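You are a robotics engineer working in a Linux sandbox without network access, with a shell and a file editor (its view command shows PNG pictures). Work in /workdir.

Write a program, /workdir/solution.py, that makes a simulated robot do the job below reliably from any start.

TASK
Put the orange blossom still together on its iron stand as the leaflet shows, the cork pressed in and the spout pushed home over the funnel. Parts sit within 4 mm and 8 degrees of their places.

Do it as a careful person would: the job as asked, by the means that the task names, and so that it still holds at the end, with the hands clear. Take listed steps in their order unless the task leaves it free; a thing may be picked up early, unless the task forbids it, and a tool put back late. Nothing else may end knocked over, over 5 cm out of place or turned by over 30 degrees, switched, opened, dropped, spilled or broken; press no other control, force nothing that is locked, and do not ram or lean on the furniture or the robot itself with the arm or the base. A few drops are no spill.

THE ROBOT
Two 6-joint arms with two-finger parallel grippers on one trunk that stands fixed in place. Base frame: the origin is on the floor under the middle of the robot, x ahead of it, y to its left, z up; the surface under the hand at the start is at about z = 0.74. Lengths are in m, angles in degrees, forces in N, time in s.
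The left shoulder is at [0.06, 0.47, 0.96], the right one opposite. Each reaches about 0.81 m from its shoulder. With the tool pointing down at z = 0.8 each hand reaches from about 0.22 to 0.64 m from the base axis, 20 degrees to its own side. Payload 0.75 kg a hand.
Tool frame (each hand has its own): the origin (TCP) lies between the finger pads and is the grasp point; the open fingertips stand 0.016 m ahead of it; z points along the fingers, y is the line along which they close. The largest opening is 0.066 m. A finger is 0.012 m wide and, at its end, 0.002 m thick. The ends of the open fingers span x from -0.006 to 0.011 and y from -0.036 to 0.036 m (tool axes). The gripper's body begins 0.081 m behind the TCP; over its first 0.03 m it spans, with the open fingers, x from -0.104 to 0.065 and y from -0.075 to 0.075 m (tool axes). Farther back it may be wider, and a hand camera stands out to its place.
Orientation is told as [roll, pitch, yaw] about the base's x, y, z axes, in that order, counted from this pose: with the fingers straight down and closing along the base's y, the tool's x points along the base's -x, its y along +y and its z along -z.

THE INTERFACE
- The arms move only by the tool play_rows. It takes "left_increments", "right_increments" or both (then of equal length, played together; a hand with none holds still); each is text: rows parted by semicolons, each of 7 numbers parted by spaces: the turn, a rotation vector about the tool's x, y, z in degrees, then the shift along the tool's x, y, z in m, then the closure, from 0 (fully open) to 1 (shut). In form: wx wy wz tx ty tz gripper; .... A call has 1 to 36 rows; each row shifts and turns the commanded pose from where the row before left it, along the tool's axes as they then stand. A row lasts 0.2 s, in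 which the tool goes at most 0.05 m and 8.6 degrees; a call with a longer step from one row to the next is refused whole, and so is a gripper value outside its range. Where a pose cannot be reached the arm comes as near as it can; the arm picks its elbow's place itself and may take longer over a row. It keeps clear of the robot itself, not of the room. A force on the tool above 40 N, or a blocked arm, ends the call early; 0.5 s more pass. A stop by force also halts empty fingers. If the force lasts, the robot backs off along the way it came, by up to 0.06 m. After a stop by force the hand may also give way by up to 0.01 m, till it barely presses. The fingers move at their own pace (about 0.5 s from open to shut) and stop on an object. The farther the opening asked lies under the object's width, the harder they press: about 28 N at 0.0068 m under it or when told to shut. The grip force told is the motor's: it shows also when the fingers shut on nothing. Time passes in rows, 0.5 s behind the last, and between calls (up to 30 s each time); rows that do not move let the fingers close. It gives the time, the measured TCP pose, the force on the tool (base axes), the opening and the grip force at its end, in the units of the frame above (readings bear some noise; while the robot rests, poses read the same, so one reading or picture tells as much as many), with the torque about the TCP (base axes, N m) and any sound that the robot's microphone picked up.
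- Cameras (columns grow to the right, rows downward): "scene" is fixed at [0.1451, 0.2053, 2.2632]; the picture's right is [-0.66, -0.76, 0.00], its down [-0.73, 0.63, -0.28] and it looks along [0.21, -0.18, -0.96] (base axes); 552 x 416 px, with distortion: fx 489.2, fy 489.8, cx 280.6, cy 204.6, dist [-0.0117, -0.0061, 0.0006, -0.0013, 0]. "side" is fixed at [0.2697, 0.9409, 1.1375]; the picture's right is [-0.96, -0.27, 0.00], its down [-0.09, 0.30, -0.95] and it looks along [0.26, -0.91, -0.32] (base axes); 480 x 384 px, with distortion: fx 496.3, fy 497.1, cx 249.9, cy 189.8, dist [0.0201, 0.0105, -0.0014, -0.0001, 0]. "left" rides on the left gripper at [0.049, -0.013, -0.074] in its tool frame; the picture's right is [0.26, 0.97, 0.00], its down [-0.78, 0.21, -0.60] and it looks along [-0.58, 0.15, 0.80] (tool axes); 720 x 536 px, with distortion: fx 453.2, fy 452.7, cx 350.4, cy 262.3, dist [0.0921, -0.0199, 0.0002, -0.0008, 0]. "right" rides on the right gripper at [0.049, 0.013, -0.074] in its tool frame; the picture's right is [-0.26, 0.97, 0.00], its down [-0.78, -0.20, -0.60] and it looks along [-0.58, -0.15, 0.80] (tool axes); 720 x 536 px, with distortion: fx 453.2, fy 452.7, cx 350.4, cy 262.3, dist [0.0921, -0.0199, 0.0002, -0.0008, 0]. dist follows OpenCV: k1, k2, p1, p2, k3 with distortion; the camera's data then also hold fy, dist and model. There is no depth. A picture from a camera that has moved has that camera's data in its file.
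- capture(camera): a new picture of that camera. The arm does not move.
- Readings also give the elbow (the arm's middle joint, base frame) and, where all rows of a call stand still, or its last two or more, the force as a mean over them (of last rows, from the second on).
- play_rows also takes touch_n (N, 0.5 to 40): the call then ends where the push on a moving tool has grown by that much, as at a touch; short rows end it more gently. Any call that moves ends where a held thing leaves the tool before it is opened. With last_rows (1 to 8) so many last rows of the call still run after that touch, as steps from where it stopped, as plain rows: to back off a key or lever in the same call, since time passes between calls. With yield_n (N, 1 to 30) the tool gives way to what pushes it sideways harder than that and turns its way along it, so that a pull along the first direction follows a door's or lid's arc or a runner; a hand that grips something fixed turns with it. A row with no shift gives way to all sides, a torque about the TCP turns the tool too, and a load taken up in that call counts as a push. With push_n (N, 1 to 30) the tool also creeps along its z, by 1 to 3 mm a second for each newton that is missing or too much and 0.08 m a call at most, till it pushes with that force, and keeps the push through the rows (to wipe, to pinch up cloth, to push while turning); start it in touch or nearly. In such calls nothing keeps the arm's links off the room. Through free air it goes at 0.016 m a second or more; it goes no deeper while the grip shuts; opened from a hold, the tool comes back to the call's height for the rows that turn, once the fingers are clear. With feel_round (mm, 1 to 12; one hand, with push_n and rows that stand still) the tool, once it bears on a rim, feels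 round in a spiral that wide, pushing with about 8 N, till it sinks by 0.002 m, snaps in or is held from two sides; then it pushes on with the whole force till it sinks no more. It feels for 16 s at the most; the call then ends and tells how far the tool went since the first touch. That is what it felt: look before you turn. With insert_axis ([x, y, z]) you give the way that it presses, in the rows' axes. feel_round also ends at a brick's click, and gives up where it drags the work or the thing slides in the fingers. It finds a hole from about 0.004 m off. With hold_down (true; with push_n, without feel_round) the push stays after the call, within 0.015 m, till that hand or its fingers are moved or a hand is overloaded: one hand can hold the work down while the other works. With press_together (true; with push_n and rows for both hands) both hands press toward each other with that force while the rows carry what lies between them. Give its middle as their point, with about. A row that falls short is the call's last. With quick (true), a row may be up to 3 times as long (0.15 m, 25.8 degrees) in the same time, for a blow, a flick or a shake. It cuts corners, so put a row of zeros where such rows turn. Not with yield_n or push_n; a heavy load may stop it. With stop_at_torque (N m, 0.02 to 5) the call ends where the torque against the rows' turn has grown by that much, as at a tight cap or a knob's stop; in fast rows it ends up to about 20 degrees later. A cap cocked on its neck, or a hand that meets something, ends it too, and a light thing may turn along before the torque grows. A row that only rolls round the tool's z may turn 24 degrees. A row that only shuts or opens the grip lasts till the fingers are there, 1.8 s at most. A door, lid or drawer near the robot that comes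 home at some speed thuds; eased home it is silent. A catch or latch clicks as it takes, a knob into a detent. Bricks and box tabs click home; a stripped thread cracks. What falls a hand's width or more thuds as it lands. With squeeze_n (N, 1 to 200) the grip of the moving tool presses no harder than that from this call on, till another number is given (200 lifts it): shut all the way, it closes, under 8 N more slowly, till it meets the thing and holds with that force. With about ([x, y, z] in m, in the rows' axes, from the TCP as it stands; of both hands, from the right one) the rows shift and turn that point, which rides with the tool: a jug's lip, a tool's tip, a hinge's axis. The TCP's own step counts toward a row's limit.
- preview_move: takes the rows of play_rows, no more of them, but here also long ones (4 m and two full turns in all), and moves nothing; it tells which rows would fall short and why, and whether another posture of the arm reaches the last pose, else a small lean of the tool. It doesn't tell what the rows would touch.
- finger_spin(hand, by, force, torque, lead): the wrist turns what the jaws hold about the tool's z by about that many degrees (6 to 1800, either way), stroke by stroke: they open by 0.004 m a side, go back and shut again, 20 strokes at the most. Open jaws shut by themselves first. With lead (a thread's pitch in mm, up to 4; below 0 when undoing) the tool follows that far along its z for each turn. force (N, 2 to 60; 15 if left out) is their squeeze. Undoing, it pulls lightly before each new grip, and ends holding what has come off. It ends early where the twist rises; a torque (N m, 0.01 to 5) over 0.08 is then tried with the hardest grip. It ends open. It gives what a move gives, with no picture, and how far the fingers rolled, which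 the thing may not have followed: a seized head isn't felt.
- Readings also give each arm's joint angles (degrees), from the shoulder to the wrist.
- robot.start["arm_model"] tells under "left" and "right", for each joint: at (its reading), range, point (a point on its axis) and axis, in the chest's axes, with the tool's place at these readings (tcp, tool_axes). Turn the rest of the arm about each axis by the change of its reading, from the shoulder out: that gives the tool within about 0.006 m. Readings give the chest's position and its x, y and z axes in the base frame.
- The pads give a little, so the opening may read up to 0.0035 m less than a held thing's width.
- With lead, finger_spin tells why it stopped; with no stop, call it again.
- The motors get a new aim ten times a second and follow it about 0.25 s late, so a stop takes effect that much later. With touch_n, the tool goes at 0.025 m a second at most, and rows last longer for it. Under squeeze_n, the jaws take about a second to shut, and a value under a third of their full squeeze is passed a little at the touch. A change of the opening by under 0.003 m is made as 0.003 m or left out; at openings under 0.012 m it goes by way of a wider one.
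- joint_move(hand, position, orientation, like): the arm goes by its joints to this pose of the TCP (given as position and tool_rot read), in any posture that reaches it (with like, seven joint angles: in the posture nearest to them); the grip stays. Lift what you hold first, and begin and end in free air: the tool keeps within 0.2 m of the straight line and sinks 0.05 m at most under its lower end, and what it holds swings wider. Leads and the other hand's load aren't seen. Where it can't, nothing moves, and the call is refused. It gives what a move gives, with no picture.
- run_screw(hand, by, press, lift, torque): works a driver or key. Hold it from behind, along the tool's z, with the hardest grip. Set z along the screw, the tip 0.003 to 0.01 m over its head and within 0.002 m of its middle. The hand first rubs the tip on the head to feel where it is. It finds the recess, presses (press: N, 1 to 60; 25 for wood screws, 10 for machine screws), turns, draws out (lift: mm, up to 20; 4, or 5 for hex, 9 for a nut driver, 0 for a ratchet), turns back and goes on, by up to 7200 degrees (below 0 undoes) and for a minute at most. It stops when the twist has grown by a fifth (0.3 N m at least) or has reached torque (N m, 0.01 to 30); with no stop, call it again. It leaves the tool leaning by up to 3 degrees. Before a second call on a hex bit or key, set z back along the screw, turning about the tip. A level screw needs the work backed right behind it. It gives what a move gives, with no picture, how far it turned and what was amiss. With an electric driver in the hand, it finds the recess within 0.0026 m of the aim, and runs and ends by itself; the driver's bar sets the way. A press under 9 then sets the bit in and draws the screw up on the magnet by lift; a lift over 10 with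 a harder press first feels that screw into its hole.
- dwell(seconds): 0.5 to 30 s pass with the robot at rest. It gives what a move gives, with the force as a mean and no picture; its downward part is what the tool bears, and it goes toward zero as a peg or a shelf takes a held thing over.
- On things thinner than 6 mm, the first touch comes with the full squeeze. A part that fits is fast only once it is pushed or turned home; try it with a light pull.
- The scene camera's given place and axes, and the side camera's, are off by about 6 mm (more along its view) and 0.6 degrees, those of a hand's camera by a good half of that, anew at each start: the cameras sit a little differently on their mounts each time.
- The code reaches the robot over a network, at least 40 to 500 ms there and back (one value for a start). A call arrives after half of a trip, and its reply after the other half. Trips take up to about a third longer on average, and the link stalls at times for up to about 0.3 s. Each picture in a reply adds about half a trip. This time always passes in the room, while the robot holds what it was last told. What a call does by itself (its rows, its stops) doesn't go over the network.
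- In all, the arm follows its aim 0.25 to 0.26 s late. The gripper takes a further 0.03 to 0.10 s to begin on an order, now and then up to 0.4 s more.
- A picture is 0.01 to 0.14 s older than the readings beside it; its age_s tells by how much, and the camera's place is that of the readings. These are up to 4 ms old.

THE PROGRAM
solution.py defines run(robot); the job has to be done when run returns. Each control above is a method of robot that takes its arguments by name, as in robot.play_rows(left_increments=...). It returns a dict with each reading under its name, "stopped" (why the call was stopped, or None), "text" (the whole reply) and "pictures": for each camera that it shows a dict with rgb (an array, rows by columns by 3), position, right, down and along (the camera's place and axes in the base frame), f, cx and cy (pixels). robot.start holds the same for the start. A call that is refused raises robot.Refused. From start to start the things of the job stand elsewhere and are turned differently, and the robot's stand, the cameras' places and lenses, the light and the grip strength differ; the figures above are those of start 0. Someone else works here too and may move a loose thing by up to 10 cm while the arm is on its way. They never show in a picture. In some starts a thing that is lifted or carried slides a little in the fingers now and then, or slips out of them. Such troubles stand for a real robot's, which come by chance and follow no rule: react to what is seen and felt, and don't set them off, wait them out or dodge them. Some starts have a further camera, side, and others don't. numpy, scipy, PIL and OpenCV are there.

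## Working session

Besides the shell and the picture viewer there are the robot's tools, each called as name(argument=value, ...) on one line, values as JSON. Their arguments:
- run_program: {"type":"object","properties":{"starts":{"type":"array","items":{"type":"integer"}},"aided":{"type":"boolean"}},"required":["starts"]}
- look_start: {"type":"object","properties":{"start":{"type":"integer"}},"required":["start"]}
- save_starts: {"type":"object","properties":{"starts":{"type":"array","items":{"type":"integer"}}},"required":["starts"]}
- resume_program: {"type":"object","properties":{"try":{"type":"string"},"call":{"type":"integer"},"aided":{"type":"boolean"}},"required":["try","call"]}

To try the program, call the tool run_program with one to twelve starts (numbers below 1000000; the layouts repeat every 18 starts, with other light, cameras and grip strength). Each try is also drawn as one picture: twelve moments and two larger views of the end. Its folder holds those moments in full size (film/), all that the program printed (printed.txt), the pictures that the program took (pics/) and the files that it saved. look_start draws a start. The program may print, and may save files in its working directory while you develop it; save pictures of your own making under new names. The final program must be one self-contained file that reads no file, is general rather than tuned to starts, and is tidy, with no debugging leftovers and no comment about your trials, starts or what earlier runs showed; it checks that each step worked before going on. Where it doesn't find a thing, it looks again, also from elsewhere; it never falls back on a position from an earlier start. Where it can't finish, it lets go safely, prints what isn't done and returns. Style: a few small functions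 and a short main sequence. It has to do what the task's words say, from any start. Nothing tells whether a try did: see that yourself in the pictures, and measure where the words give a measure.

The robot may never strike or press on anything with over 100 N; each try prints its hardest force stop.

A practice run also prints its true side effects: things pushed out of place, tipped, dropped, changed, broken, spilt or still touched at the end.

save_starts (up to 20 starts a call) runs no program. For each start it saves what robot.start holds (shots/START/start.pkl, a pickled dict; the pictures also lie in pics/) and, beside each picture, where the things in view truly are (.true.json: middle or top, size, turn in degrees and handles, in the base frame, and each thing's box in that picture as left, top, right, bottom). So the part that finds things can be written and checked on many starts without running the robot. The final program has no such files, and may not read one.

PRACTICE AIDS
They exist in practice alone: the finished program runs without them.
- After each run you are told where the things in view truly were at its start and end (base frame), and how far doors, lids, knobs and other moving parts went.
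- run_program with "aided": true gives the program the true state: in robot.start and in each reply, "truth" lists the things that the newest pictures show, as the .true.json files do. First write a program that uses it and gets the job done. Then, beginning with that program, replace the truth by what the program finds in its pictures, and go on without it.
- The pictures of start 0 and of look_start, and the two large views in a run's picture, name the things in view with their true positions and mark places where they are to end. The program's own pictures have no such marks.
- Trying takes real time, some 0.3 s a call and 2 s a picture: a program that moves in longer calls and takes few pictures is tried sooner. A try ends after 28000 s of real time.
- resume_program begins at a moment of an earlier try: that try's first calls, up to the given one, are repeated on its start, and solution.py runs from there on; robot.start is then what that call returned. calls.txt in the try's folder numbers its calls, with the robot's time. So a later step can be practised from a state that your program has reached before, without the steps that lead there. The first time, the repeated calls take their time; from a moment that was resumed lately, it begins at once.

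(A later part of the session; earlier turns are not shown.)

```bash
cd /workdir; cat src/e_view.py src/j_hands.py
```

```text
# ---------------------------------------------------------------- fitting shapes to pictures

FAIR, SURE = 0.4, 0.58   # the least agreement of edges on which a thing counts as seen again, or as found afresh
CHANCE = np.random.default_rng(0)


def tones(rgb):
    """Redness, warmth and darkness of colours."""
    r, g, b = np.moveaxis(rgb, -1, 0)
    y = (r + g) / 2
    return np.stack([(r - g) / (r + g + 20), (y - b) / (y + b + 20), -np.log((r + g + b) / 3 + 12) / 2], -1)


def sample(image, pixels):
    pixels = np.float32(pixels)
    return cv2.remap(image, pixels[..., 0], pixels[..., 1], cv2.INTER_LINEAR, borderMode=cv2.BORDER_REPLICATE)


class View:
    """A picture without distortion, and the lens that took it."""

    def __init__(self, picture, lens):
        self.lens, self.blurred = lens, {}
        K = np.array([[picture["f"], 0, picture["cx"]], [0, picture.get("fy", picture["f"]), picture["cy"]], [0, 0, 1]])
        distortion, self.size = np.array(picture.get("dist", np.zeros(5)), float), picture["rgb"].shape[1::-1]
        self.K = cv2.getOptimalNewCameraMatrix(K, distortion, self.size, 0)[0]
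        maps = cv2.initUndistortRectifyMap(K, distortion, None, self.K, self.size, cv2.CV_32FC1)
        rgb = cv2.remap(np.float32(picture["rgb"]), *maps, cv2.INTER_CUBIC, borderMode=cv2.BORDER_REPLICATE)
        self.rgb = np.maximum(cv2.GaussianBlur(rgb, (0, 0), 0.6), 0)

    @property
    def eye(self):
        return self.lens.at[:3, 3]

    def tones(self, blur):
        if blur not in self.blurred:
            self.blurred[blur] = cv2.GaussianBlur(tones(self.rgb), (0, 0), blur)
        return self.blurred[blur]

    def project(self, points):
        p = apply(inv(self.lens.at), points) @ self.K.T
        return p[..., :2] / np.maximum(p[..., 2:], 1e-3)

    def rays(self, pixels):
        return unit(np.c_[pixels, np.ones(len(pixels))] @ np.linalg.inv(self.K).T) @ self.lens.at[:3, :3].T

    def inside(self, pixels, margin=8):
        return ((pixels > margin) & (pixels + 1 + margin < self.size)).all(-1)

    def cast(self, things, pixels):
        """Distance and material of the nearest of the things at each pixel."""
        eye, rays = self.eye, self.rays(pixels)
        far, stuff = np.array([thing.cast(eye, rays) for thing in things]).swapaxes(0, 1)
        return far.min(0), np.where(np.isfinite(far.min(0)), stuff[far.argmin(0), np.arange(len(pixels))], BACKGROUND).astype(int)


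class Edges:
    """Points on the edges of a thing that a view should show, with the step of tones due at each."""

    def __init__(self, view, thing, others=(), apart=4):
        self.view, self.thing = view, thing
        eye = apply(inv(thing.at), view.eye)
        self.local = thing.shape.edges(eye, max(1, round(1000 * apart * norm(thing.shape.middle - eye) / view.K[0, 0])))
        whole = len(self.local)
        self.local = self.local[view.inside(view.project(self.points()))]
        proud = self.points() + 0.0003 * self.turned(6)
        everything = [thing, *(other for other in others if other is not thing)]
        self.local = self.local[view.cast(everything, view.project(proud))[0] > np.linalg.norm(proud - view.eye, axis=1) - 0.0005]
        pixels, normals = self.pixels()
        before, after = view.cast(everything, np.vstack([pixels - normals, pixels + normals]))[1].reshape(2, -1)
        usable = (np.maximum(before, after) != BACKGROUND) & (np.maximum(before, after) != UNKNOWN)
        self.local, self.due = self.local[usable], (LOOKS[after] - LOOKS[before])[usable]
        self.weights = np.minimum(np.linalg.norm(self.due, axis=1) + 0.15, 0.6)
        self.length, self.share = apart * len(self.local), len(self.local) / max(whole, 1)

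    def turned(self, column):
        return self.local[:, column:column + 3] @ self.thing.at[:3, :3].T

    def points(self):
        return apply(self.thing.at, self.local[:, :3])

    def pixels(self):
        """Where the points fall in the picture, and the edges' normals there."""
        points = self.points()
        pixels = self.view.project(points)
        along = unit(self.view.project(points + 1e-4 * self.turned(3)) - pixels)
        return pixels, np.c_[along[:, 1], -along[:, 0]]

    def merit(self, step):
        """How well steps of tones (points x trials x 3) match those that are due, from 0 to 1."""
        size = np.linalg.norm(self.due, axis=1)[:, None]
        matched = np.clip(np.einsum("nkc,nc->nk", step, unit(self.due)) / (0.6 * size + 1e-6), 0, 1)
        contrast, known = (step * step).sum(2), np.minimum(size / 0.18, 1)
        return known * matched + (1 - known) * 0.8 * contrast / (contrast + 0.05 ** 2)

    def search(self, reach):
        """For each point, the steps of colour within reach pixels across its edge: where, and how fitting."""
        pixels, normals = self.pixels()
        steps = np.arange(-reach - 2, reach + 3)
        lines = pixels[:, None] + steps[:, None] * normals[:, None]
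        along = np.c_[-normals[:, 1], normals[:, 0]][:, None]
        rgb = sum(sample(self.view.rgb, lines + d * along) for d in (-1.5, 0, 1.5)) / 3
        slope = np.linalg.norm(rgb[:, 2:] - rgb[:, :-2], axis=2)
        a, b, c = slope[:, :-2], slope[:, 1:-1], slope[:, 2:]
        offset = steps[2:-2] + np.clip((a - c) / (2 * (a - 2 * b + c) - 1e-6), -.5, .5)
        tone = tones(rgb)
        merit = self.merit(tone[:, 4:] - tone[:, :-4]) * (b >= a) * (b > c) * b / (b + 3)
        return pixels[:, None] + offset[..., None] * normals[:, None], merit

    def pulls(self, places, merit, width):
        """Each point's distance (pixels) to the steps found near it, and the trust in that."""
        pixels, normals = self.pixels()
        gaps = np.einsum("nkc,nc->nk", places - pixels[:, None], normals)
        weights = merit ** 2 * np.exp(-0.5 * (gaps / width) ** 2)
        total = weights.sum(1)
        return (weights * gaps).sum(1) / (total + 1e-9), total / (total + 0.1)

    def shifts(self, reach, count):
        """The best few shifts (pixels) that lay the points on fitting steps of colour, and their scores."""
        pixels, normals = self.pixels()
        blur = max(1, round(reach / 16))
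        line = np.arange(-reach, reach + 1e-6, 1.5 * blur)
        trials = np.c_[*grid(line, line)]
        before, after = (sample(self.view.tones(blur), pixels[:, None] + trials + d * blur * normals[:, None]) for d in (-1.5, 1.5))
        score = np.float32(self.weights @ self.merit(after - before) / self.weights.sum())
        peaks = np.flatnonzero(score >= cv2.dilate(score.reshape(len(line), -1), np.ones((5, 5), np.uint8)).ravel())
        return [(score[i], trials[i]) for i in peaks[np.argsort(-score[peaks])[:count]]]

    def slopes(self):
        """How each state of the filter moves each point across its edge, in pixels."""
        lens, points = self.view.lens, self.points()
        x, y, z = apply(inv(lens.at), points).T
        n = self.pixels()[1] * np.diag(self.view.K)[:2]
        push = (np.c_[n, -(n[:, 0] * x + n[:, 1] * y) / z] / z[:, None]) @ lens.at[:3, :3].T
        twist = np.cross(self.turned(0), push)
        if self.thing.round:
            twist -= np.outer(twist @ self.thing.at[:3, 2], self.thing.at[:3, 2])
        return (np.c_[push, twist] @ self.thing.slopes()
                - np.c_[push, np.cross(points - lens.at[:3, 3], push)] @ lens.slopes())

    def vagueness(self):
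        """By how many pixels the points may lie off."""
        J = self.slopes()
        return float(np.sqrt(np.percentile(((J @ self.thing.doubt.P) * J).sum(1), 90)))

    def agreement(self):
        """The share of the edges that the picture bears out."""
        return float(self.weights @ self.pulls(*self.search(3), 1.2)[1] / self.weights.sum()) if self.length else 0.0


def refine(view, thing, others, widest, shift=None, start=0):
    """Corrects all poses till the thing's edges lie on those in the picture; gives their agreement."""
    doubt = thing.doubt
    moved, P = np.zeros(len(doubt.P)) + start, doubt.P

    def pull(edges, gaps, weights):
        J = edges.slopes()
        A = (J.T * weights) @ J
        after = np.linalg.solve(np.eye(len(moved)) + doubt.P @ A, doubt.P)
        step = after @ (J.T @ (weights * gaps) + A @ moved) - moved
        doubt.correct(step)
        moved[:] += step
        return (after + after.T) / 2

    for width in [w for w in (11, 7, 4.5, 3, 1.8, 1.1) if w <= max(widest, 1.8)]:
        edges = Edges(view, thing, others, max(4, 1.5 * width))
        if shift is not None:
            pull(edges, edges.pixels()[1] @ shift, np.full(len(edges.local), 0.02))
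            edges, shift = Edges(view, thing, others, max(4, 1.5 * width)), None
        if len(edges.local) < 4:
            return 0.0
        steps = edges.search(int(2 * width + 1))
        for _ in range(3):
            gaps, trust = edges.pulls(*steps, width)
            P = pull(edges, gaps, trust / (width + 0.7) ** 2)
    surprise = moved @ np.linalg.solve(doubt.P + 1e-12 * np.eye(len(moved)), moved)
    doubt.P = P
    return edges.agreement() - 0.004 * max(0, surprise - 25)


def fits(view, thing, others, start=0):
    """Fits of a thing from where it stands and from the best shifts: the agreement of each, and the poses after it."""
    edges, doubt = Edges(view, thing, others, 7), thing.doubt
    if edges.length:
        vague, before = edges.vagueness(), doubt.save()
        shifts = edges.shifts(min(2.5 * vague, 70), 2) if vague > 4 else []
        for widest, shift in [(min(2.5 * vague, 11), None), *((7, shift) for _, shift in shifts)]:
            doubt.restore(before)
            yield refine(view, thing, others, widest, shift, start), doubt.save()


def far_fits(view, thing, others):
    """Fits of a thing that may have shifted unseen: from where it stands, and from chance poses if it is vague."""
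    doubt = thing.doubt
    thing.loosen(thing.freedom())
    vague, before = Edges(view, thing, others, 7).vagueness(), doubt.save()
    starts = CHANCE.multivariate_normal(np.zeros(len(doubt.P)), doubt.P, 10, check_valid="ignore", method="eigh")
    for start in [0 * starts[0], *starts[:len(starts) * (vague > 25)]]:
        doubt.restore(before)
        doubt.correct(start)
        yield from fits(view, thing, others, start)


def track(view, thing, others, least=FAIR):
    """Fits a thing that should be about where it is thought to be; gives the agreement of the best fit."""
    doubt = thing.doubt
    before = doubt.save()
    score, after = max(fits(view, thing, others), key=lambda fit: fit[0], default=(0, None))
    if score < SURE and after and isinstance(thing, Part):
        doubt.restore(before)
        better = (fit for fit in far_fits(view, thing, others) if fit[0] > max(score, FAIR) + SURE - FAIR)
        score, after = max(better, key=lambda fit: fit[0], default=(score, after))
    doubt.restore(after if score > least else before)
    return score


# ---------------------------------------------------------------- finding, taking and leaving parts

def missing(bench):
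    return [bench.parts[name] for name in ("stand", *ORDER) if bench.parts[name].lost]


def survey(bench, least=0):
    """Looks for the parts that are lost, in so many pictures at least: first where they were, then all over the table."""
    spots = [(*part.middle()[:2], 0.38) for part in missing(bench) if part.middle()[2] > 0]
    for x, reach, ys in ((0.4, 0.45, (0.5, 0.25, 0.02)), (0.32, 0.34, (0.1, 0.33)), (0.6, 0.45, (0.5, 0.25, 0.02)),
                         (0.47, 0.33, (0.02, 0.2, 0.38, 0.56))):
        spots += [(x, y * side, reach) for side in (1, -1) for y in ys]
    bench.surveyed = False
    try:
        for count, (x, y, reach) in enumerate(spots):
            if missing(bench) or count < least:
                arm = bench.arms[int(y < 0)]
                bench.park(bench.other(arm))
                bench.watch(arm, np.array([x, y, TABLE]), reach, 70)
                bench.look(arm)
    finally:
        bench.surveyed = True
    if missing(bench):
        raise Trouble(f"the {missing(bench)[0].name} can't be found")


def misfit(part, at):
    """How far a part is off a pose: its middle across and along the vertical, and its turn where that shows."""
    off = part.middle() - apply(at, part.shape.middle)
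    return norm(off[:2]), off[2], max(angle(part.at[:3, i], at[:3, i]) for i in ((2,) if part.round else (0, 2)))


def inspect(bench, part):
    """Finds a part on the table afresh and from close by, till two findings agree."""
    for _ in range(3):
        survey(bench)
        before, arm = part.at, bench.arms[int(part.middle()[1] < 0)]
        along = [heading(way * before[:3, 0]) for way in (1, -1) if part.name == "cooler"]
        bench.park(bench.other(arm))
        bench.watch(arm, part.middle(), 0.2 + 1.3 * part.shape.radius, 55, along)
        part.lost = True
        if part not in bench.look(arm):
            part.lost = False
            part.lost = part not in bench.look(arm, SURE)
        across, _, turned = misfit(part, before)
        if not part.lost and across < 0.012 and turned < 12:
            return
    raise Trouble(f"it isn't clear how the {part.name} lies")


def review(bench, part):
    """Looks at a part on the still from several sides; tells whether it showed from two."""
    bearings = [heading(part.at[:3, 0]) + side for side in (-90, 90) if part.name == "spout"]
    reach, steepness, shown = 0.16 + 1.3 * part.shape.radius, 65 if part.name == "sieve" else 25, 0
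    for arm in 2 * bench.arms:
        bearings.append(bench.watch(arm, part.middle(), reach, steepness, bearings[-2:]))
        shown += part in bench.look(arm, (FAIR + SURE) / 2)
        if shown == 2:
            return True
    return False


def sight(bench, arm, part):
    """Makes sure that a part is still where it was, and finds its place more exactly."""
    before = part.at
    if part not in bench.look(arm) or misfit(part, before)[0] > 0.02:
        raise Trouble(f"the {part.name} isn't where it was")


def take(bench, arm, part, grip):
    """Closes the hand on a part."""
    bench.park(bench.other(arm))
    arm.opening = min(part.kind.width / 1000 + TAKING, WIDEST)
    bench.travel(arm, part.at @ grip @ STANDOFF)
    sight(bench, arm, part)
    bench.move({arm: part.at @ grip @ mm(0, 0, -24)}, 0.01, 0.003, tries=2)
    sight(bench, arm, part)
    bench.move({arm: part.at @ grip @ mm(0, 0, -8)}, 0.006)
    bench.move({arm: part.at @ grip}, within=0.002, tries=3)
    bench.grip(arm, 0)
    arm.hold(part, grip)
    if not arm.holds():
        raise Trouble(f"the fingers missed the {part.name}")


def way_out(bench, part):
    """The shift that takes a part out of its seat if it is in it, else up."""
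    seat = bench.parts[part.kind.support].at @ part.kind.seat
    entry, off = seat[:3, :3] @ part.kind.entry[:3, 3], (part.at - seat)[:3, 3]
    way = unit(entry)
    if norm(np.cross(off, way)) < 0.015 and -0.01 < off @ way < norm(entry) + 0.01:
        return entry + (0.025 - off @ way) * way
    return 0.03 * UP


def lift(bench, arm):
    """Lifts the part just taken, and sees how it hangs in the fingers."""
    bench.move({arm: shifted(arm.tool.at, way_out(bench, arm.held))}, 0.006, 0.008, tries=3)
    arm.free_sag = arm.sag
    arm.tool.loosen(WOBBLE)
    if not arm.holds():
        raise Trouble(f"the {arm.held.name} didn't come along")
    bench.look(arm)


def let_go(bench, arm, support):
    """Leaves the part to its support: opens the fingers as wide as there is room, and draws back."""
    part = arm.held
    part.put(support, inv(support.at) @ part.at if support else part.at, spread(2, (1.5, 1.5, 0 if part.round else 2)))
    arm.held, part.fallen = None, False
    arm.tool.loosen(WOBBLE)
    gaps = np.minimum(part.kind.width / 1000 + np.linspace(LEAVING, TAKING, 3), WIDEST)
    room, tools = Room(bench, [part]), arm.tool.at @ np.array([UPRIGHT, STANDOFF])
    bench.grip(arm, max(gaps, key=lambda gap: min(ease_of(arm, tools, gap, room).min(), 0.7) + 5 * gap))
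    back_off(bench, arm)


def back_off(bench, arm):
    """Draws the fingers back from what lies between them."""
    arm.learn(np.zeros(6))
    tool = arm.tool.at
    rise = 0.012 * (UP - tool[2, 1] * tool[:3, 1])
    corners = np.array([tool, shifted(tool @ mm(0, 0, -6), rise), shifted(tool @ STANDOFF, rise)])
    bench.follow({arm: strung(arm.solve(corners), 0.008)})


def set_down(bench, arm, at):
    """Puts the held part down on the table."""
    bench.travel(arm, shifted(at, 0.04 * UP) @ arm.grip)
    arm.pad.loosen(SLIP / 2)
    bench.look(arm)
    bench.move({arm: shifted(at, 0.01 * UP) @ arm.grip}, 0.008, 0.003, tries=2)
    for height in (0.003, -0.003, -0.003):
        bench.move({arm: shifted(at, height * UP) @ arm.grip}, 0.003)
    let_go(bench, arm, None)
    bench.look(arm)


def pull(bench, arm, part, grip, track):
    """Slides a part along a track on the table."""
    take(bench, arm, part, grip)
    for at in (*track[1:], track[-1]):
        bench.move({arm: at @ grip}, 0.006)
    bench.relax(arm)
    let_go(bench, arm, None)
```

```bash
cd /workdir; cat src/f_arm.py src/c0_kin.py; cat dev/hook.py
```

```text
# ---------------------------------------------------------------- the arms

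WIDEST = 0.066
PLAY = np.array([0.14, 1.1, 0.5, 0.13, 0.22, 0.18])   # degrees that friction holds each joint off its command
WOBBLE = spread(1.5, 0.4)                             # what the joints' offsets leave unexplained
SLIP = spread((2.5, 0.7, 2.5), (3, 4, 3))             # how far a part may shift between the pads
DOWNWARD = np.diag([-1.0, 1, -1])                     # the tool's axes at zero roll, pitch and yaw


def read_pose(reply, name):
    R = Rotation.from_euler("xyz", reply[name + "_tool_rot"], degrees=True).as_matrix()
    return pose(reply[name + "_position"], R @ DOWNWARD)


class Arm:
    """An arm with its hand and camera. It is steered in true joint angles, with friction and sag made up for."""

    def __init__(self, doubt, name, side, reply):
        self.name, self.side, self.joints = name, side, Joints(doubt, side)
        self.tool = Thing(doubt, self.joints, unsure=WOBBLE)
        self.lens = Thing(doubt, self.tool, camera_mount(side), spread(3, 0.3))
        self.fingers = [Thing(doubt, self.tool, shape=Shape(finger(way))) for way in (1, -1)]
        self.pad = Thing(doubt, self.tool, PAD)
        self.aim, self.sag, self.free_sag, self.slack = read_pose(reply, name), np.zeros(6), np.zeros(6), np.zeros(6)
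        self.opening, self.held = WIDEST, None
        self.joints.read = joints_for(side, self.aim)
        self.read(reply)

    def read(self, reply):
        before = self.joints.at
        self.joints.read, self.gap = joints_for(self.side, read_pose(reply, self.name)), reply[self.name + "_finger_gap"]
        self.force = np.array(reply[self.name + "_contact_force"])
        step = change(before, self.joints.at)
        kept = np.exp(-norm(step[:3]) / 0.4 - norm(step[3:]) / 2)
        self.tool.local = nudged(UPRIGHT, kept * change(UPRIGHT, self.tool.local))
        self.tool.loosen(WOBBLE * np.sqrt(1 - kept ** 2), kept)
        for jaw, way in zip(self.fingers, (1, -1)):
            jaw.put(self.tool, pose((0, way * self.gap / 2, 0)), spread((0, 0.2, 0), 0))

    def hold(self, part, grip):
        self.pad.put(self.tool, PAD, SLIP)
        part.put(self.pad, inv(grip @ PAD), 0)
        self.held = part

    def holds(self):
        """Whether the fingers stand as far apart as the held part is wide."""
        return self.held is not None and max(0.0007, self.held.kind.width / 1000 - 0.007) < self.gap < WIDEST - 0.003

    @property
    def grip(self):
        """The tool's pose in the frame of the part that it holds."""
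        return inv(self.pad.local @ self.held.local)

    def solve(self, tools):
        """The joint angles that put the tool at these poses."""
        return joints_for(self.side, inv(self.joints.parent.at) @ tools @ inv(self.tool.local))

    def leeway(self, angles):
        """By how many degrees the joints keep within their limits."""
        return np.minimum(angles - LOWEST, HIGHEST - angles).min(-1)

    def reserve(self, angles, weight, place):
        """The shoulder's strength that is left with a weight at a place: 1 is enough, 0 is none."""
        lever = np.linalg.norm((place - shoulder(self.side))[..., :2], axis=-1)
        return (STRONGEST - strain(self.side, angles) - weight * lever) / 0.8

    def balls(self, angles, gap, load=None):
        """The balls that fill hand and forearm, then points of a load: their places, radii and the room wanted."""
        poses = self.joints.parent.at @ links(self.side, angles)
        hand = hand_balls(self.side, gap)
        if load is not None:
            hand = np.vstack([hand, np.c_[load, np.zeros(len(load)), np.full(len(load), 0.012)]])
        places = np.concatenate([apply(poses[..., 6, :, :] @ self.tool.local, hand[:, :3]),
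                                 apply(poses[..., 2, :, :], FOREARM_BALLS[:, :3])], -2)
        return places, *np.vstack([hand, FOREARM_BALLS])[:, 3:].T

    def bulk(self):
        """The arm as it stands, without its fingers: rows of x, y, z and radius."""
        places, radii, _ = self.balls(self.joints.angles, self.gap)
        return np.c_[places, radii][FINGER_BALLS:]

    def knuckles(self):
        """The fingers' roots, which hide part of the hand's own view."""
        y = self.gap / 2 + np.arange(0.018, 0.05, 0.007)
        return np.array([(*apply(self.tool.at, (0.017, y, -0.049)), 0.012) for y in (*y, *-y)])

    def lag(self):
        return joints_for(self.side, self.aim) - self.joints.read

    def learn(self, moved):
        """Takes the sag from how far the joints trail their command after a move."""
        lag = self.lag()
        self.sag = self.sag + np.minimum(abs(moved), 1) * (lag - self.sag - PLAY * self.slack)
        self.sag = np.clip(np.clip(self.sag, lag - PLAY, lag + PLAY), -5.5, 5.5)

    def commands(self, path):
        """The poses to command for a path of joint angles."""
        commands, self.slack = [], np.clip((self.lag() - self.sag) / PLAY, -1, 1)
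        for before, angles in zip([self.joints.angles, *path], path):
            self.slack = np.clip(self.slack + (angles - before) / 0.15, -1, 1)
            commands.append(angles - self.joints.local + self.sag + PLAY * self.slack)
        return links(self.side, np.array(commands))[:, 6]

    def rows(self, commands):
        rows = []
        for command in commands:
            step = change(UPRIGHT, inv(self.aim) @ command)
            self.aim = command
            rows.append(" ".join(f"{v:.6f}" for v in (*np.degrees(step[3:]), *step[:3], 1 - self.opening / WIDEST)))
        return rows

    def distance(self, tool):
        step = change(self.tool.at, tool)
        return max(norm(step[:3]), 0.15 * norm(step[3:]))

    def line(self, tool, count):
        """Joint angles along the straight way to a pose."""
        path = self.solve(between(self.tool.at, tool, np.arange(1, count + 1) / count))
        if self.leeway(path).min() < min(-3, self.leeway(self.joints.angles) - 1):
            raise Trouble(f"a pose is out of the {self.name} arm's reach")
        return path


def in_short_steps(starts, paths):
    """Paths of poses of equal length, with more poses put in wherever a step of one is too long for a row."""
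    longer = [[] for _ in paths]
    for poses in zip(*paths):
        steps = [change(a, b) for a, b in zip(starts, poses)]
        count = int(max(max(norm(s[:3]) / 0.045, np.degrees(norm(s[3:])) / 8) for s in steps)) + 1
        for path, a, b in zip(longer, starts, poses):
            path.extend(between(a, b, np.arange(1, count + 1) / count))
        starts = poses
    return longer


# ---------------------------------------------------------------- the arms' geometry

# Joint by joint: the axis it turns about and the link that follows it.
LINKS = ((2, (0, 0, 0)), (1, (0.06, 0, 0.3)), (1, (0, 0, 0.3)), (2, (0, 0, 0)), (1, (0, 0, 0)), (2, (0, 0, 0.1998)))
UPPER_ARM, FOREARM, WRIST_TO_TCP = (norm(LINKS[i][1]) for i in (1, 2, 5))
BEND = np.degrees(np.arctan2(0.06, 0.3))
# The joint angles that are used: within the ranges, and away from a straight elbow or wrist.
LOWEST, HIGHEST = np.array([-110, -70, 24, -165, 12, -168]), np.array([110, 67, 150, 165, 122, 168])
STRONGEST = 11.1   # N m with which a shoulder still moves up


def shoulder(side):
    return np.array([0.06, 0.47 * side, 0.96])


def links(side, joints):
    """The poses of the six joints and of the tool. Side is 1 for the left arm and -1 for the right."""
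    joints = np.asarray(joints, float)
    T, poses = pose(shoulder(side)), []
    for i, (axis, link) in enumerate(LINKS):
        T = T @ turn(axis, joints[..., i] * (-side if axis == 2 else 1))
        poses.append(T)
        T = T @ pose(link)
    return np.stack([*poses, T], -3)


def joint_slopes(side, joints):
    """How the tool is nudged by a radian of each joint."""
    poses = links(side, joints)
    axes = np.array([T[:3, axis] * (-side if axis == 2 else 1) for T, (axis, _) in zip(poses, LINKS)])
    return np.c_[np.cross(axes, poses[6, :3, 3] - poses[:6, :3, 3]), axes].T


def joints_for(side, tool):
    """The joint angles for tool poses; out of reach, the elbow comes out straight."""
    x, y, z = np.moveaxis(tool[..., :3, 3] - WRIST_TO_TCP * tool[..., :3, 2] - shoulder(side), -1, 0)
    d = np.sqrt(x * x + y * y + z * z)
    swing = np.degrees(np.arctan2(y, x))
    inner = np.arccos(np.clip((UPPER_ARM ** 2 + d * d - FOREARM ** 2) / (2 * UPPER_ARM * d), -1, 1))
    lift = np.degrees(np.arctan2(np.hypot(x, y), z) - inner) - BEND
    elbow = np.degrees(np.arccos(np.clip((d * d - UPPER_ARM ** 2 - FOREARM ** 2) / (2 * UPPER_ARM * FOREARM), -1, 1))) + BEND
    M = turn(1, -lift - elbow) @ turn(2, -swing) @ tool
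    wrist = np.degrees([np.arctan2(M[..., 1, 2], M[..., 0, 2]), np.arccos(np.clip(M[..., 2, 2], -1, 1)),
                        np.arctan2(M[..., 2, 1], -M[..., 2, 0])])
    return np.stack([-side * swing, lift, elbow, -side * wrist[0], wrist[1], -side * wrist[2]], -1)


def strain(side, joints):
    """About the torque (N m) with which the shoulder holds up the arm's own weight."""
    levers = np.linalg.norm(links(side, joints)[..., :2, 3] - shoulder(side)[:2], axis=-1)
    return levers @ (0, 0, 8.6, 7.7, 0, 0, 4)


def finger(side):
    def end(x0, x1, y0, y1, z):
        return np.array([(x0, side * y0, z), (x1, side * y0, z), (x1, side * y1, z), (x0, side * y1, z)])[::side] / 1000
    return Prism(end(-30.3, 25, 8, 37.8, -65), end(-1.2, 8.9, 0, 1.5, 16.1), HAND)


def hand_balls(side, gap):
    """Balls that fill the hand, the fingers' first: rows of x, y, z in the tool's frame, radius and room wanted."""
    balls = [(*(f.top[i] + share * (f.bottom[i] - f.top[i]) + (0, way * gap / 2, 0)), 0.004 * share, 0.003 + 0.012 * share)
             for way in (1, -1) for f in [finger(way)] for i in range(4) for share in (0, .06, .14, .25, .4, .55, .7, .85, 1)]
    body = [(0, y, -96, 23) for y in range(-58, 59, 29)] + [(56, -13 * side, -83, 14), (36, -13 * side, -100, 12)]
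    body += [(-82, 0, -97, 28), (-45, 0, -115, 16), (0, 0, -130, 30), (0, 0, -165, 36), (0, 0, -200, 42)]
    return np.vstack([balls, np.c_[body, np.full(len(body), 20)] / 1000])


FINGER_BALLS = 72
FOREARM_BALLS = np.array([(0, 0, z, 0.036, 0.03) for z in np.arange(0, 0.27, 0.045)])


def camera_mount(side):
    return frame((-0.5774, 0.1528 * side, 0.802), (0.2563 * side, 0.9666, 0), (0.0487, -0.013 * side, -0.0737))
import pickle,time,base64,zlib,traceback
np.set_printoptions(precision=1,suppress=True,linewidth=200,sign=' ')
_print=print
class Dev:
    limit=1200; step=0; skip=0; depth=0; troubles=[]; calls=0; pics=0; t0=time.time(); truth={}; clock=0; f=open('log.txt','w'); tape=[]; force={}; errs={}
def log(*a):
    _print('%3d %4.0f'%(Dev.calls,Dev.clock),*a,file=Dev.f,flush=True)
class Rec:
    def __init__(s,r): s.r=r; s.start=r.start; s.Refused=r.Refused
    def __getattr__(s,n):
        def f(**k):
            d=getattr(s.r,n)(**k); Dev.calls+=1; Dev.clock=d.get('clock',Dev.clock)
            if 'truth' in d and n=='capture': Dev.truth={TRUE_NAMES[t['name']]:t for t in (d['truth']['things'] if isinstance(d['truth'],dict) else d['truth']) if t['name'] in TRUE_NAMES}
            for h in('left','right'):
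                if h+'_contact_force' in d: Dev.force[h]=np.array(d[h+'_contact_force'])
            for key in d:
                if 'sound' in key or 'heard' in key: log('SOUND',key,d[key])
            if d.get('stopped'): log('STOP',d['stopped'])
            Dev.last=d; Dev.tape.append(('reply',Dev.calls,n,k,{a:v for a,v in d.items() if a not in('pictures','text','truth')}))
            if Dev.calls>Dev.limit: raise SystemError('call limit')
            return d
        return f
def snapshot(b):
    T=b.doubt.things
    return dict(P=b.doubt.P.astype('f8'),things=[(T.index(t.parent) if t.parent else None,t.local) for t in T],lost={k:p.lost for k,p in b.parts.items()},
        arms=[dict(aim=a.aim,sag=a.sag,free_sag=a.free_sag,slack=a.slack,opening=a.opening,gap=a.gap,held=a.held and a.held.name,read=a.joints.read) for a in b.arms],
        top=getattr(b,'top',None),surveyed=b.surveyed,calls=Dev.calls,pics=Dev.pics,step=Dev.step,snapped=b.snapped,berth=b.berth,fallen={k:p.fallen for k,p in b.parts.items()})
def revive(b,s):
    while len(b.doubt.things)<len(s['things']): Thing(b.doubt)
    T=b.doubt.things; b.doubt.P=s['P'].copy()
    for t,(p,l) in zip(T,s['things']): t.parent,t.local=(None if p is None else T[p]),l
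    for k,v in s['lost'].items(): b.parts[k].lost=v
    for a,d in zip(b.arms,s['arms']):
        d=dict(d); a.joints.read=d.pop('read'); h=d.pop('held'); a.held=h and b.parts[h]; a.__dict__.update(d)
    b.top=s['top']; b.surveyed=s['surveyed']; Dev.calls=s['calls']; Dev.pics=s['pics']; Dev.skip=s['step']; b.snapped=s['snapped']; b.berth=s['berth']
    for k,v in s['fallen'].items(): b.parts[k].fallen=v
def mark(b,name):
    pickle.dump(snapshot(b),open('snap_%04d.pkl'%Dev.calls,'wb')); log('=====',name); name in('end','inspect') and pickle.dump(Dev.tape,open('tape.pkl','wb'))
def _hook(b,arm,view,scores,shown,lost):
    Dev.pics+=1; sc=b.scenery(arm)
    im=overlay(view,sc[:-1],sc); nm=lambda t:getattr(t,'name','f')
    txt=' '.join('%s %.2f'%(nm(t)[:5],s) for t,s in scores.items())+''.join(' +'+p.name for p in lost if not p.lost)
    label(im,'%d %s '%(Dev.calls,arm.name[0])+txt); cv2.imwrite('o%04d.jpg'%Dev.calls,im,[1,85])
    extra=''
    if any(p.lost for p in lost): extra+=' LOST '+','.join(p.name for p in lost if p.lost)
    Dev.errs.update({k:1000*(b.parts[k].middle()-apply(b.parts[k].at,b.parts[k].shape.middle)+apply(b.parts[k].at,np.array(CENTRES[k])/1000)-t['centre']) for k,t in Dev.truth.items() if not b.parts[k].lost})
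    p=getattr(Dev,'part',None)
    if p is not None and p.name in Dev.truth and not p.lost:
        t=Dev.truth[p.name]; extra+=' | err %s tilt %.1f/%.1f'%(Dev.errs[p.name],angle(p.at[:3,2],UP),t['tilt'])
        if p.name in('cooler','spout','stand'): extra+=' yaw %.1f/%.1f'%(heading(p.at[:3,0]),t['yaw'])
        s=p.kind.support
        if s in Dev.errs and norm((p.middle()-b.parts[s].middle())[:2])<0.16:
            extra+=' rel %s'%(Dev.errs[p.name]-Dev.errs[s])
    if p is not None and p.kind.support and not p.lost:
        o=p.middle()-apply(b.parts[p.kind.support].at@p.kind.seat,p.shape.middle)
        if norm(o)<0.1: extra+=' off %s'%(1000*o)
    for a in b.arms:
        if a.held is not None: c=change(PAD,a.pad.local); extra+=' pad %s'%np.r_[c[:3]*1000,np.degrees(c[3:])]
    log('look',arm.name[0],txt+extra)
    pic=Dev.last['pictures'][arm.name]; cam=pose(pic['position'],np.c_[pic['right'],pic['down'],pic['along']])
    Dev.tape.append(('look',Dev.calls,arm.name,view.lens.at,{k:p.at for k,p in b.parts.items() if not p.lost},[f.at for a in b.arms for f in a.fingers],sc[-1].balls,
        {k:v for k,v in pic.items() if k!='rgb'},cam,links(arm.side,arm.joints.read)[6],{nm(t):s for t,s in scores.items()},Dev.truth,[a.held and a.held.name for a in b.arms]))
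    cv2.imwrite('r%04d.png'%Dev.calls,pic['rgb'][:,:,::-1])
Bench.hook=_hook
def _wrap(cls,name,after=None,before=None):
    f=getattr(cls,name) if cls else globals()[name]
    def g(*a,**k):
        if before: before(*a,**k)
        r=f(*a,**k)
        if after: after(r,*a,**k)
        return r
    if cls: setattr(cls,name,g)
    else: globals()[name]=g
def _followed(r,b,paths,**k):
  for arm,path in paths.items():
    want=b.arms and arm.joints.parent.at@links(arm.side,path[-1])[6]@arm.tool.local; c=change(want,arm.tool.at)
    log('  go',arm.name[0],len(path),'at',np.round(arm.tool.at[:3,3]*1000).astype(int),'miss',c[:3]*1000,'%.1fd'%np.degrees(norm(c[3:])),'sag',arm.sag,'F',arm.force,'gap %.1f'%(arm.gap*1000))
_wrap(Bench,'follow',_followed)
def _played(r,b,paths,**k):
    for a,p in paths.items(): Dev.tape.append(('play',Dev.calls,a.name,joints_for(a.side,a.aim),a.joints.read.copy(),np.array(p)-a.joints.local,a.held and a.held.name,Dev.force[a.name],Dev.clock))
_wrap(Bench,'play',_played)
_wrap(Bench,'grip',lambda r,b,arm,*a,**k:log('grip',arm.name[0],'gap %.1f'%(arm.gap*1000),'force',Dev.last[arm.name+'_gripper_force']))
def _carry(b,part,leg):
    Dev.part=part
    if leg.arm is None: return log('LEG none')
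    T=part.at@leg.grip; E=(leg.support.at if leg.support else UPRIGHT)@leg.local@leg.grip
    log('LEG',part.name,leg.arm.name,'ease %.2f'%leg.ease,'to',leg.support.name if leg.support else leg.local[:2,3]*1000,'tilt %.0f az %.0f -> tilt %.0f az %.0f'%(angle(T[:3,2],-UP),heading(T[:3,2]),angle(E[:3,2],-UP),heading(E[:3,2])))
_wrap(None,'carry',None,_carry)
for _n in('take','set_down','let_go','inspect','free_hands','review'): _wrap(None,_n,None,lambda b,*a,_n=_n,**k:mark(b,_n))
for _n in('press_down','press_cork','look_over'): _wrap(None,_n,None,lambda b,*a,_n=_n,**k:mark(b,_n))
for _n in('run','lower','rise'): _wrap(Seating,_n,None,lambda s,*a,_n=_n,**k:mark(s.bench,'seat.'+_n))
_wrap(Seating,'look',lambda r,s,*a:log('offset %.1f %.1f turned %.1f'%tuple(np.array(s.offset())*(1000,1000,1))))
def _part(b,p,*a): Dev.part=p
_wrap(None,'inspect',None,_part)
def _sat(r,b,p,*a):
    if p.parent: log('SITS',p.name,r,'%.1f %.1f %.1f'%tuple(np.array(misfit(p,b.parts[p.kind.support].at@p.kind.seat))*(1000,1000,1)))
_wrap(None,'sits',_sat)
def _pull(b,arm,part,grip,track):
    Dev.part=part; log('LEG pull',part.name,arm.name,*['%s %.0f'%(1000*t[:2,3],heading(t[:3,0])) for t in track[[0,-1]]])
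_wrap(None,'pull',None,_pull)
def print(*a):
    log(*a); Dev.troubles.append(str(a[0]))
_persist=persist
def persist(b,step,*details):
    if Dev.depth==0:
        Dev.step+=1
        if Dev.step<Dev.skip: return
        if Dev.step==Dev.skip and any(a.held for a in b.arms): free_hands(b)
    def guarded(b,*d):
        if d: Dev.part=d[0]
        try: return step(b,*d)
        except (Trouble,Failure,SystemError): raise
        except Exception as e: log('BUG',traceback.format_exc()); raise Trouble('BUG %r'%e)
    log('STEP',step.__name__,*[d.name for d in details[:1]]); Dev.depth+=1
    try: _persist(b,guarded,*details)
    finally: Dev.depth-=1
_init=Bench.__init__
def _begin(b,robot):
    _init(b,robot); Dev.bench=b
    if 'SNAP' in globals(): revive(b,pickle.loads(zlib.decompress(base64.b64decode(SNAP[min(SNAP,key=lambda t:abs(t-robot.start['clock']))]))))
Bench.__init__=_begin
_run=run
def run(robot):
    try: _run(Rec(robot))
    except Exception: log(traceback.format_exc()); _print(traceback.format_exc()[-200:])
    mark(Dev.bench,'end'); _print(Dev.calls,'calls',len(Dev.troubles),'troubles',*[t[:120] for t in Dev.troubles if t.startswith('Giv')])
```

```bash
cd /workdir; cat dev/replay.py dev/base.py; cat dev/t51.py; ls runs | tail -40; cat src/h_find.py
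```

```text
# replays recorded looks from a snapshot:  b,view,arm = replay(run,snap,call)
import re
def snapshot_bench(run,snap):
    n=int(run.split('start')[1]); 
    class R: start=pickle.load(open('/workdir/shots/0/start.pkl','rb'))
    b=Bench(R); s=pickle.load(open('/workdir/runs/%s/snap_%04d.pkl'%(run,snap),'rb'))
    while len(b.doubt.things)<len(s['things']): Thing(b.doubt)
    T=b.doubt.things; b.doubt.P=s['P'].copy()
    for t,(p,l) in zip(T,s['things']): t.parent,t.local=(None if p is None else T[p]),l
    for k,v in s['lost'].items(): b.parts[k].lost=v
    for a,d in zip(b.arms,s['arms']):
        d=dict(d); a.joints.read=d.pop('read'); h=d.pop('held'); a.held=h and b.parts[h]; a.__dict__.update(d)
    b.top=s['top']; b.surveyed=s['surveyed']; return b
def replay(run,snap,upto,each=None):
    b=snapshot_bench(run,snap); tape=pickle.load(open('/workdir/runs/%s/tape.pkl'%run,'rb')); gaps={}
    for l in open('/workdir/runs/%s/log.txt'%run):
        m=re.match(r'\s*(\d+)\s+\d+\s+(go|grip) (\w).*gap (\S+)',l)
        if m: gaps[int(m[1]),m[3]]=float(m[4])/1000
    for t in tape:
        if not snap<t[1]<=upto: continue
        arm=b.arms[t[2]=='right']
        if t[0]=='play':
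            T=links(arm.side,t[4])[6]; n=arm.name
            arm.read({n+'_position':T[:3,3],n+'_tool_rot':Rotation.from_matrix(T[:3,:3]@np.diag([-1.,1,-1])).as_euler('xyz',degrees=True),n+'_finger_gap':gaps.get((t[1],n[0]),arm.gap),n+'_contact_force':t[7]})
        else:
            pic=dict(t[7],rgb=cv2.imread('/workdir/runs/%s/r%04d.png'%(run,t[1]))[:,:,::-1])
            b.robot.capture=lambda camera,pic=pic:{'pictures':{camera:pic}}; b.truth=t[11]
            if t[1]==upto: return b,View(pic,arm.lens),arm
            if each: each(b,arm,t[1])
            else: b.look(arm)
import copy
import glob,pickle,json,time,os,sys
exec(''.join(open(f).read() for f in sorted(glob.glob('/workdir/src/*.py'))))
exec(open('/workdir/dev/draw.py').read())
exec(open('/workdir/dev/base.py').read())
np.set_printoptions(precision=1,suppress=True,linewidth=200)
for f in sorted(glob.glob(sys.argv[1]+'/tape.pkl')):
    T={}
    for t in pickle.load(open(f,'rb')):
        if t[0]=='look': T.update(t[11])
    if 'stand' not in T: continue
    S=true_pose('stand',T['stand']); out=[]
    def ideal(n): return S if n=='stand' else ideal(KINDS[n].support)@KINDS[n].seat
    for n in ORDER:
        if n in T:
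            d=(np.array(T[n]['centre'])-apply(ideal(n),np.array(CENTRES[n])/1000))@S[:3,:3]*1000
            if norm(d)<30: out.append('%s %.1f %.1f %.1f t%.0f'%(n[:4],*d,T[n]['tilt'])+(' y%.0f'%wrap(T[n]['yaw']-T['stand']['yaw']) if n in('cooler','spout') else ''))
    print(f.split('/')[1],' | '.join(out))
014_start17
015_start13
015_start17
016_start17
017_start17
018_start11
018_start13
018_start15
018_start3
018_start7
018_start8
019_start13
020_start13
021_start13
022_start13
023_start36
023_start37
023_start38
023_start39
023_start40
023_start41
023_start42
023_start43
023_start44
023_start45
023_start46
023_start47
024_start36
025_start48
025_start49
025_start50
025_start51
025_start52
025_start53
025_start54
025_start55
025_start57
025_start58
025_start59
025_start60


# ---------------------------------------------------------------- finding things on the table

LARGE = 0.058   # parts of a greater radius lie flat on the table, and aren't mistaken for the leaflet's drawings
CELL = 0.004
CELLS = np.stack(np.meshgrid(np.arange(0.2, 0.9, CELL), np.arange(-0.76, 0.76, CELL), TABLE, indexing="ij"), -1)[:, :, 0]


class Search:
    """Looks in one view for parts whose place isn't known: first by their colour, then by their edges."""

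    def __init__(self, view, scenery, top):
        self.view, self.scenery, self.top = view, scenery, top
        width, height = np.array(view.size) // 4
        rows, columns = grid(range(height), range(width))
        hidden = np.isfinite(view.cast(scenery, 4.0 * np.c_[columns, rows] + 1.5)[0]).reshape(height, width)
        self.bare = 1 - cv2.resize(cv2.dilate(np.float32(hidden), None), view.size)
        tone, bare = self.from_above(0)
        bluish = tone[(bare > 0.5) & (tone[..., 0] < 0) & (tone[..., 1] < -0.01)]
        self.table = np.median(bluish, 0) if len(bluish) else np.zeros(3)

    def from_above(self, height):
        """The tones on a level plane, and where it shows over the table."""
        pixels = self.view.project(CELLS + height * UP)
        shown = self.view.inside(pixels, 0) & (CELLS[..., 0] > self.top[0, 0] - 0.035)
        return sample(self.view.tones(1), pixels), sample(self.bare, pixels) * shown

    def likeness(self, tone, stuff):
        weights = np.array([1.3, 1, 0.4])
        off = np.linalg.norm((tone - self.table - FILLS[stuff]) * weights, axis=-1)
        width = 0.3 * np.linalg.norm(FILLS[stuff] * weights, axis=-1) + 0.04 + 0.04 * (stuff == BACKGROUND)
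        return np.exp(-0.5 * (off / width) ** 2)

    def clues(self, shape, rest):
        """Where a patch of the shape's colour and size lies on the table: the best few places for its middle."""
        middle = apply(rest, shape.middle)
        radii = np.linalg.norm((apply(rest, shape.skin) - middle)[:, :2], axis=1) / CELL
        outer = np.percentile(radii, 90)
        line = np.arange(-int(1.2 * outer + 5), int(1.2 * outer + 5) + 1)
        r = np.hypot(*np.meshgrid(line, line))
        inside, border = (r > radii.min() - 0.5) & (r < outer), (r > 1.2 * outer + 1) & (r < line[-1])
        tone, bare = self.from_above(middle[2])
        alike, blank = (self.likeness(tone, stuff) for stuff in ((shape.prisms or shape.lathes)[0].stuff, BACKGROUND))
        patch = cv2.filter2D(np.maximum(alike - blank, 0) * bare, -1, inside / inside.sum())
        clear = cv2.filter2D(blank * bare + 0.6 * (1 - bare), -1, border / border.sum())
        score = np.float32(patch * clear * ((CELLS[..., 0] < self.top[1, 0] + 0.005) | (shape.radius > LARGE)))
        peaks = np.flatnonzero((score > 0.06) & (score >= cv2.dilate(score, np.ones((len(line) // 2,) * 2, np.uint8))))
        return CELLS.reshape(-1, 3)[peaks[np.argsort(-score.ravel()[peaks])[:3]]] + middle[2] * UP

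    def lay(self, part, lying, pixel):
        """Puts the part on the table, lying so, with its middle at that pixel."""
        middle, eye, ray = apply(lying, part.shape.middle), self.view.eye, self.view.rays(pixel[None])[0]
        height, tilt = (6, 7) if part.fallen else (0.3, 0.2) if part.shape.radius > LARGE else (1.5, 2)
        unsure = spread((30, 30, height), (tilt, tilt, 20))
        part.put(None, shifted(lying, eye + ray * (TABLE + middle[2] - eye[2]) / ray[2] - middle), unsure)

    def guesses(self, part, rest, place):
        """The best few ways to lay the part near a place: (score, lying, pixel)."""
        steps = 1 if part.name not in OBLONG and abs(rest[2, 2]) > 0.99 else 24
        pixel, found = self.view.project(place), []
        reach = (0.3 * part.shape.radius + 0.006) * self.view.K[0, 0] / norm(place - self.view.eye)
        for lying in turn(2, np.arange(steps) * 360 / steps) @ rest:
            self.lay(part, lying, pixel)
            edges = Edges(self.view, part, self.scenery, 4 + 60 * part.shape.radius)
            if edges.share > 0.25:
                found += [(score, lying, pixel + shift) for score, shift in edges.shifts(reach, 1 if steps > 1 else 2)]
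        return sorted((guess for guess in found if guess[0] > 0.3), key=lambda guess: -guess[0])[:3]

    def swivel(self, part):
        """Turns a round part about its axis to where its fittings show."""
        def support(local):
            part.local = local
            edges = Edges(self.view, part, self.scenery, 3)
            return edges.weights @ (edges.pulls(*edges.search(4), 1.8)[1] - 0.5)
        part.local = max(part.local @ turn(2, np.arange(0, 360, 5)), key=support)
        part.loosen(spread(0, (0, 0, 5)))
        return refine(self.view, part, self.scenery, 4.5)

    def covering(self, part):
        """How much of the part shows, how well that has its colour, and how well its surroundings have the table's."""
        corners = self.view.project(part.skin())
        low, high = corners.min(0), corners.max(0)
        step = max((high - low).max() / 40, 1)
        pixels = np.stack(np.meshgrid(*(np.arange(a - 6 * step, b + 6 * step, step) for a, b in zip(low, high))), -1)
        far, stuff = (x.reshape(pixels.shape[:2]) for x in self.view.cast([part], pixels.reshape(-1, 2)))
        hidden = self.view.cast(self.scenery, pixels.reshape(-1, 2))[0].reshape(far.shape)
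        shown = self.view.inside(pixels) & (np.isinf(hidden) | (far < hidden))
        within = np.isfinite(far)
        around = cv2.dilate(np.uint8(within), None, iterations=5) > cv2.dilate(np.uint8(within), None)
        eye, rays = self.view.eye, self.view.rays(pixels.reshape(-1, 2))
        around &= (eye[0] + rays[:, 0] * (TABLE - eye[2]) / rays[:, 2] > self.top[0, 0] - 0.025).reshape(far.shape)
        alike = self.likeness(sample(self.view.tones(1), pixels), stuff)
        return (shown[within].mean(), *((alike * (zone & shown)).sum() / ((zone & shown).sum() + 1) for zone in (within, around)))

    def fit(self, part, lying, pixel):
        """Fits the part from this start; gives how sure it is that the part lies there."""
        self.lay(part, lying, pixel)
        score = refine(self.view, part, self.scenery, 7)
        if score < FAIR:
            return 0
        shown, coloured, bare = self.covering(part)
        enough = 0.55 if part.shape.radius > LARGE else 0.85
        return score * min(1, shown / enough) ** 2 * min(1, coloured / 0.45) * min(1, bare / 0.6)

    def trials(self, part):
        """Ways in which the part may lie in the view: how sure each is, the part, its lying and its pixel."""
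        doubt, found = part.doubt, []
        before = doubt.save()
        for rare, rest in enumerate(part.kind.rests):
            for place in self.clues(part.shape, rest):
                for _, lying, pixel in self.guesses(part, rest, place):
                    score = self.fit(part, lying, pixel) - 0.08 * rare
                    lying = turn(2, np.degrees(change(lying, part.at)[5])) @ lying
                    found.append((score, part, lying, self.view.project(part.middle())))
                    doubt.restore(before)
                doubt.restore(before)
        return found

    def find(self, parts):
        """Places those of the parts that show, the surest and largest first."""
        trials = [trial for part in parts for trial in self.trials(part) if trial[0] > SURE]
        for _, part, lying, pixel in sorted(trials, key=lambda trial: -trial[0] - trial[1].shape.radius):
            if part.lost:
                before = part.doubt.save()
                part.lost = self.fit(part, lying, pixel) < SURE or any(overlap(part, other) for other in self.scenery)
                if part.lost:
                    part.doubt.restore(before)
                    continue
                if part.name == "cooler":
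                    self.swivel(part)
                self.scenery.append(part)


def rank(part):
    """Large parts are looked for first, then the blocks, so that they aren't taken for the small ones."""
    return 0 if part.shape.radius > LARGE else 1 if part.name in BLOCKS else 2


def free_top(picture):
    """The least and greatest x and y of the table top before the leaflet."""
    axes = np.c_[picture["right"], picture["down"], picture["along"]]
    view = View(picture, Thing(Doubt(), local=pose(picture["position"], axes)))
    tone, x, y = sample(view.tones(1), view.project(CELLS)), CELLS[..., 0], CELLS[..., 1]
    amid = tone[(abs(x - 0.5) < 0.15) & (abs(y) < 0.4)]
    table = np.median(amid[amid[:, 1] < np.median(amid[:, 1])], 0)
    bare = np.linalg.norm((tone - table) * (1, 1, 0.1), axis=-1) < 0.05
    paper = np.uint8(~bare & (tone[..., 2] < table[2] + 0.03) & (x > 0.6) & (abs(y) < 0.4))
    _, labels, stats, _ = cv2.connectedComponentsWithStats(cv2.morphologyEx(paper, cv2.MORPH_CLOSE, np.ones((3, 3))))
    far = x[labels == 1 + stats[1:, 4].argmax()].min() if stats[1:, 4].max(initial=0) > 300 else FAR
    x, y = x[bare.mean(1) > 0.25, 0], y[0, bare.mean(0) > 0.25]
    return np.array([(x.min(initial=0.32) + 0.025, y.min(initial=-0.5) + 0.025), (far - 0.02, y.max(initial=0.5) - 0.025)])


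def overlap(part, other):
    """Whether two parts take up much the same room."""
    if not isinstance(other, Part) or norm(part.middle() - other.middle()) > part.shape.radius + other.shape.radius:
        return False
    small, large = sorted((part, other), key=lambda p: p.shape.radius)
    sides = ConvexHull(large.skin()).equations
    return ((small.skin() @ sides[:, :3].T + sides[:, 3]).max(1) < 0.002).mean() > 0.45
```

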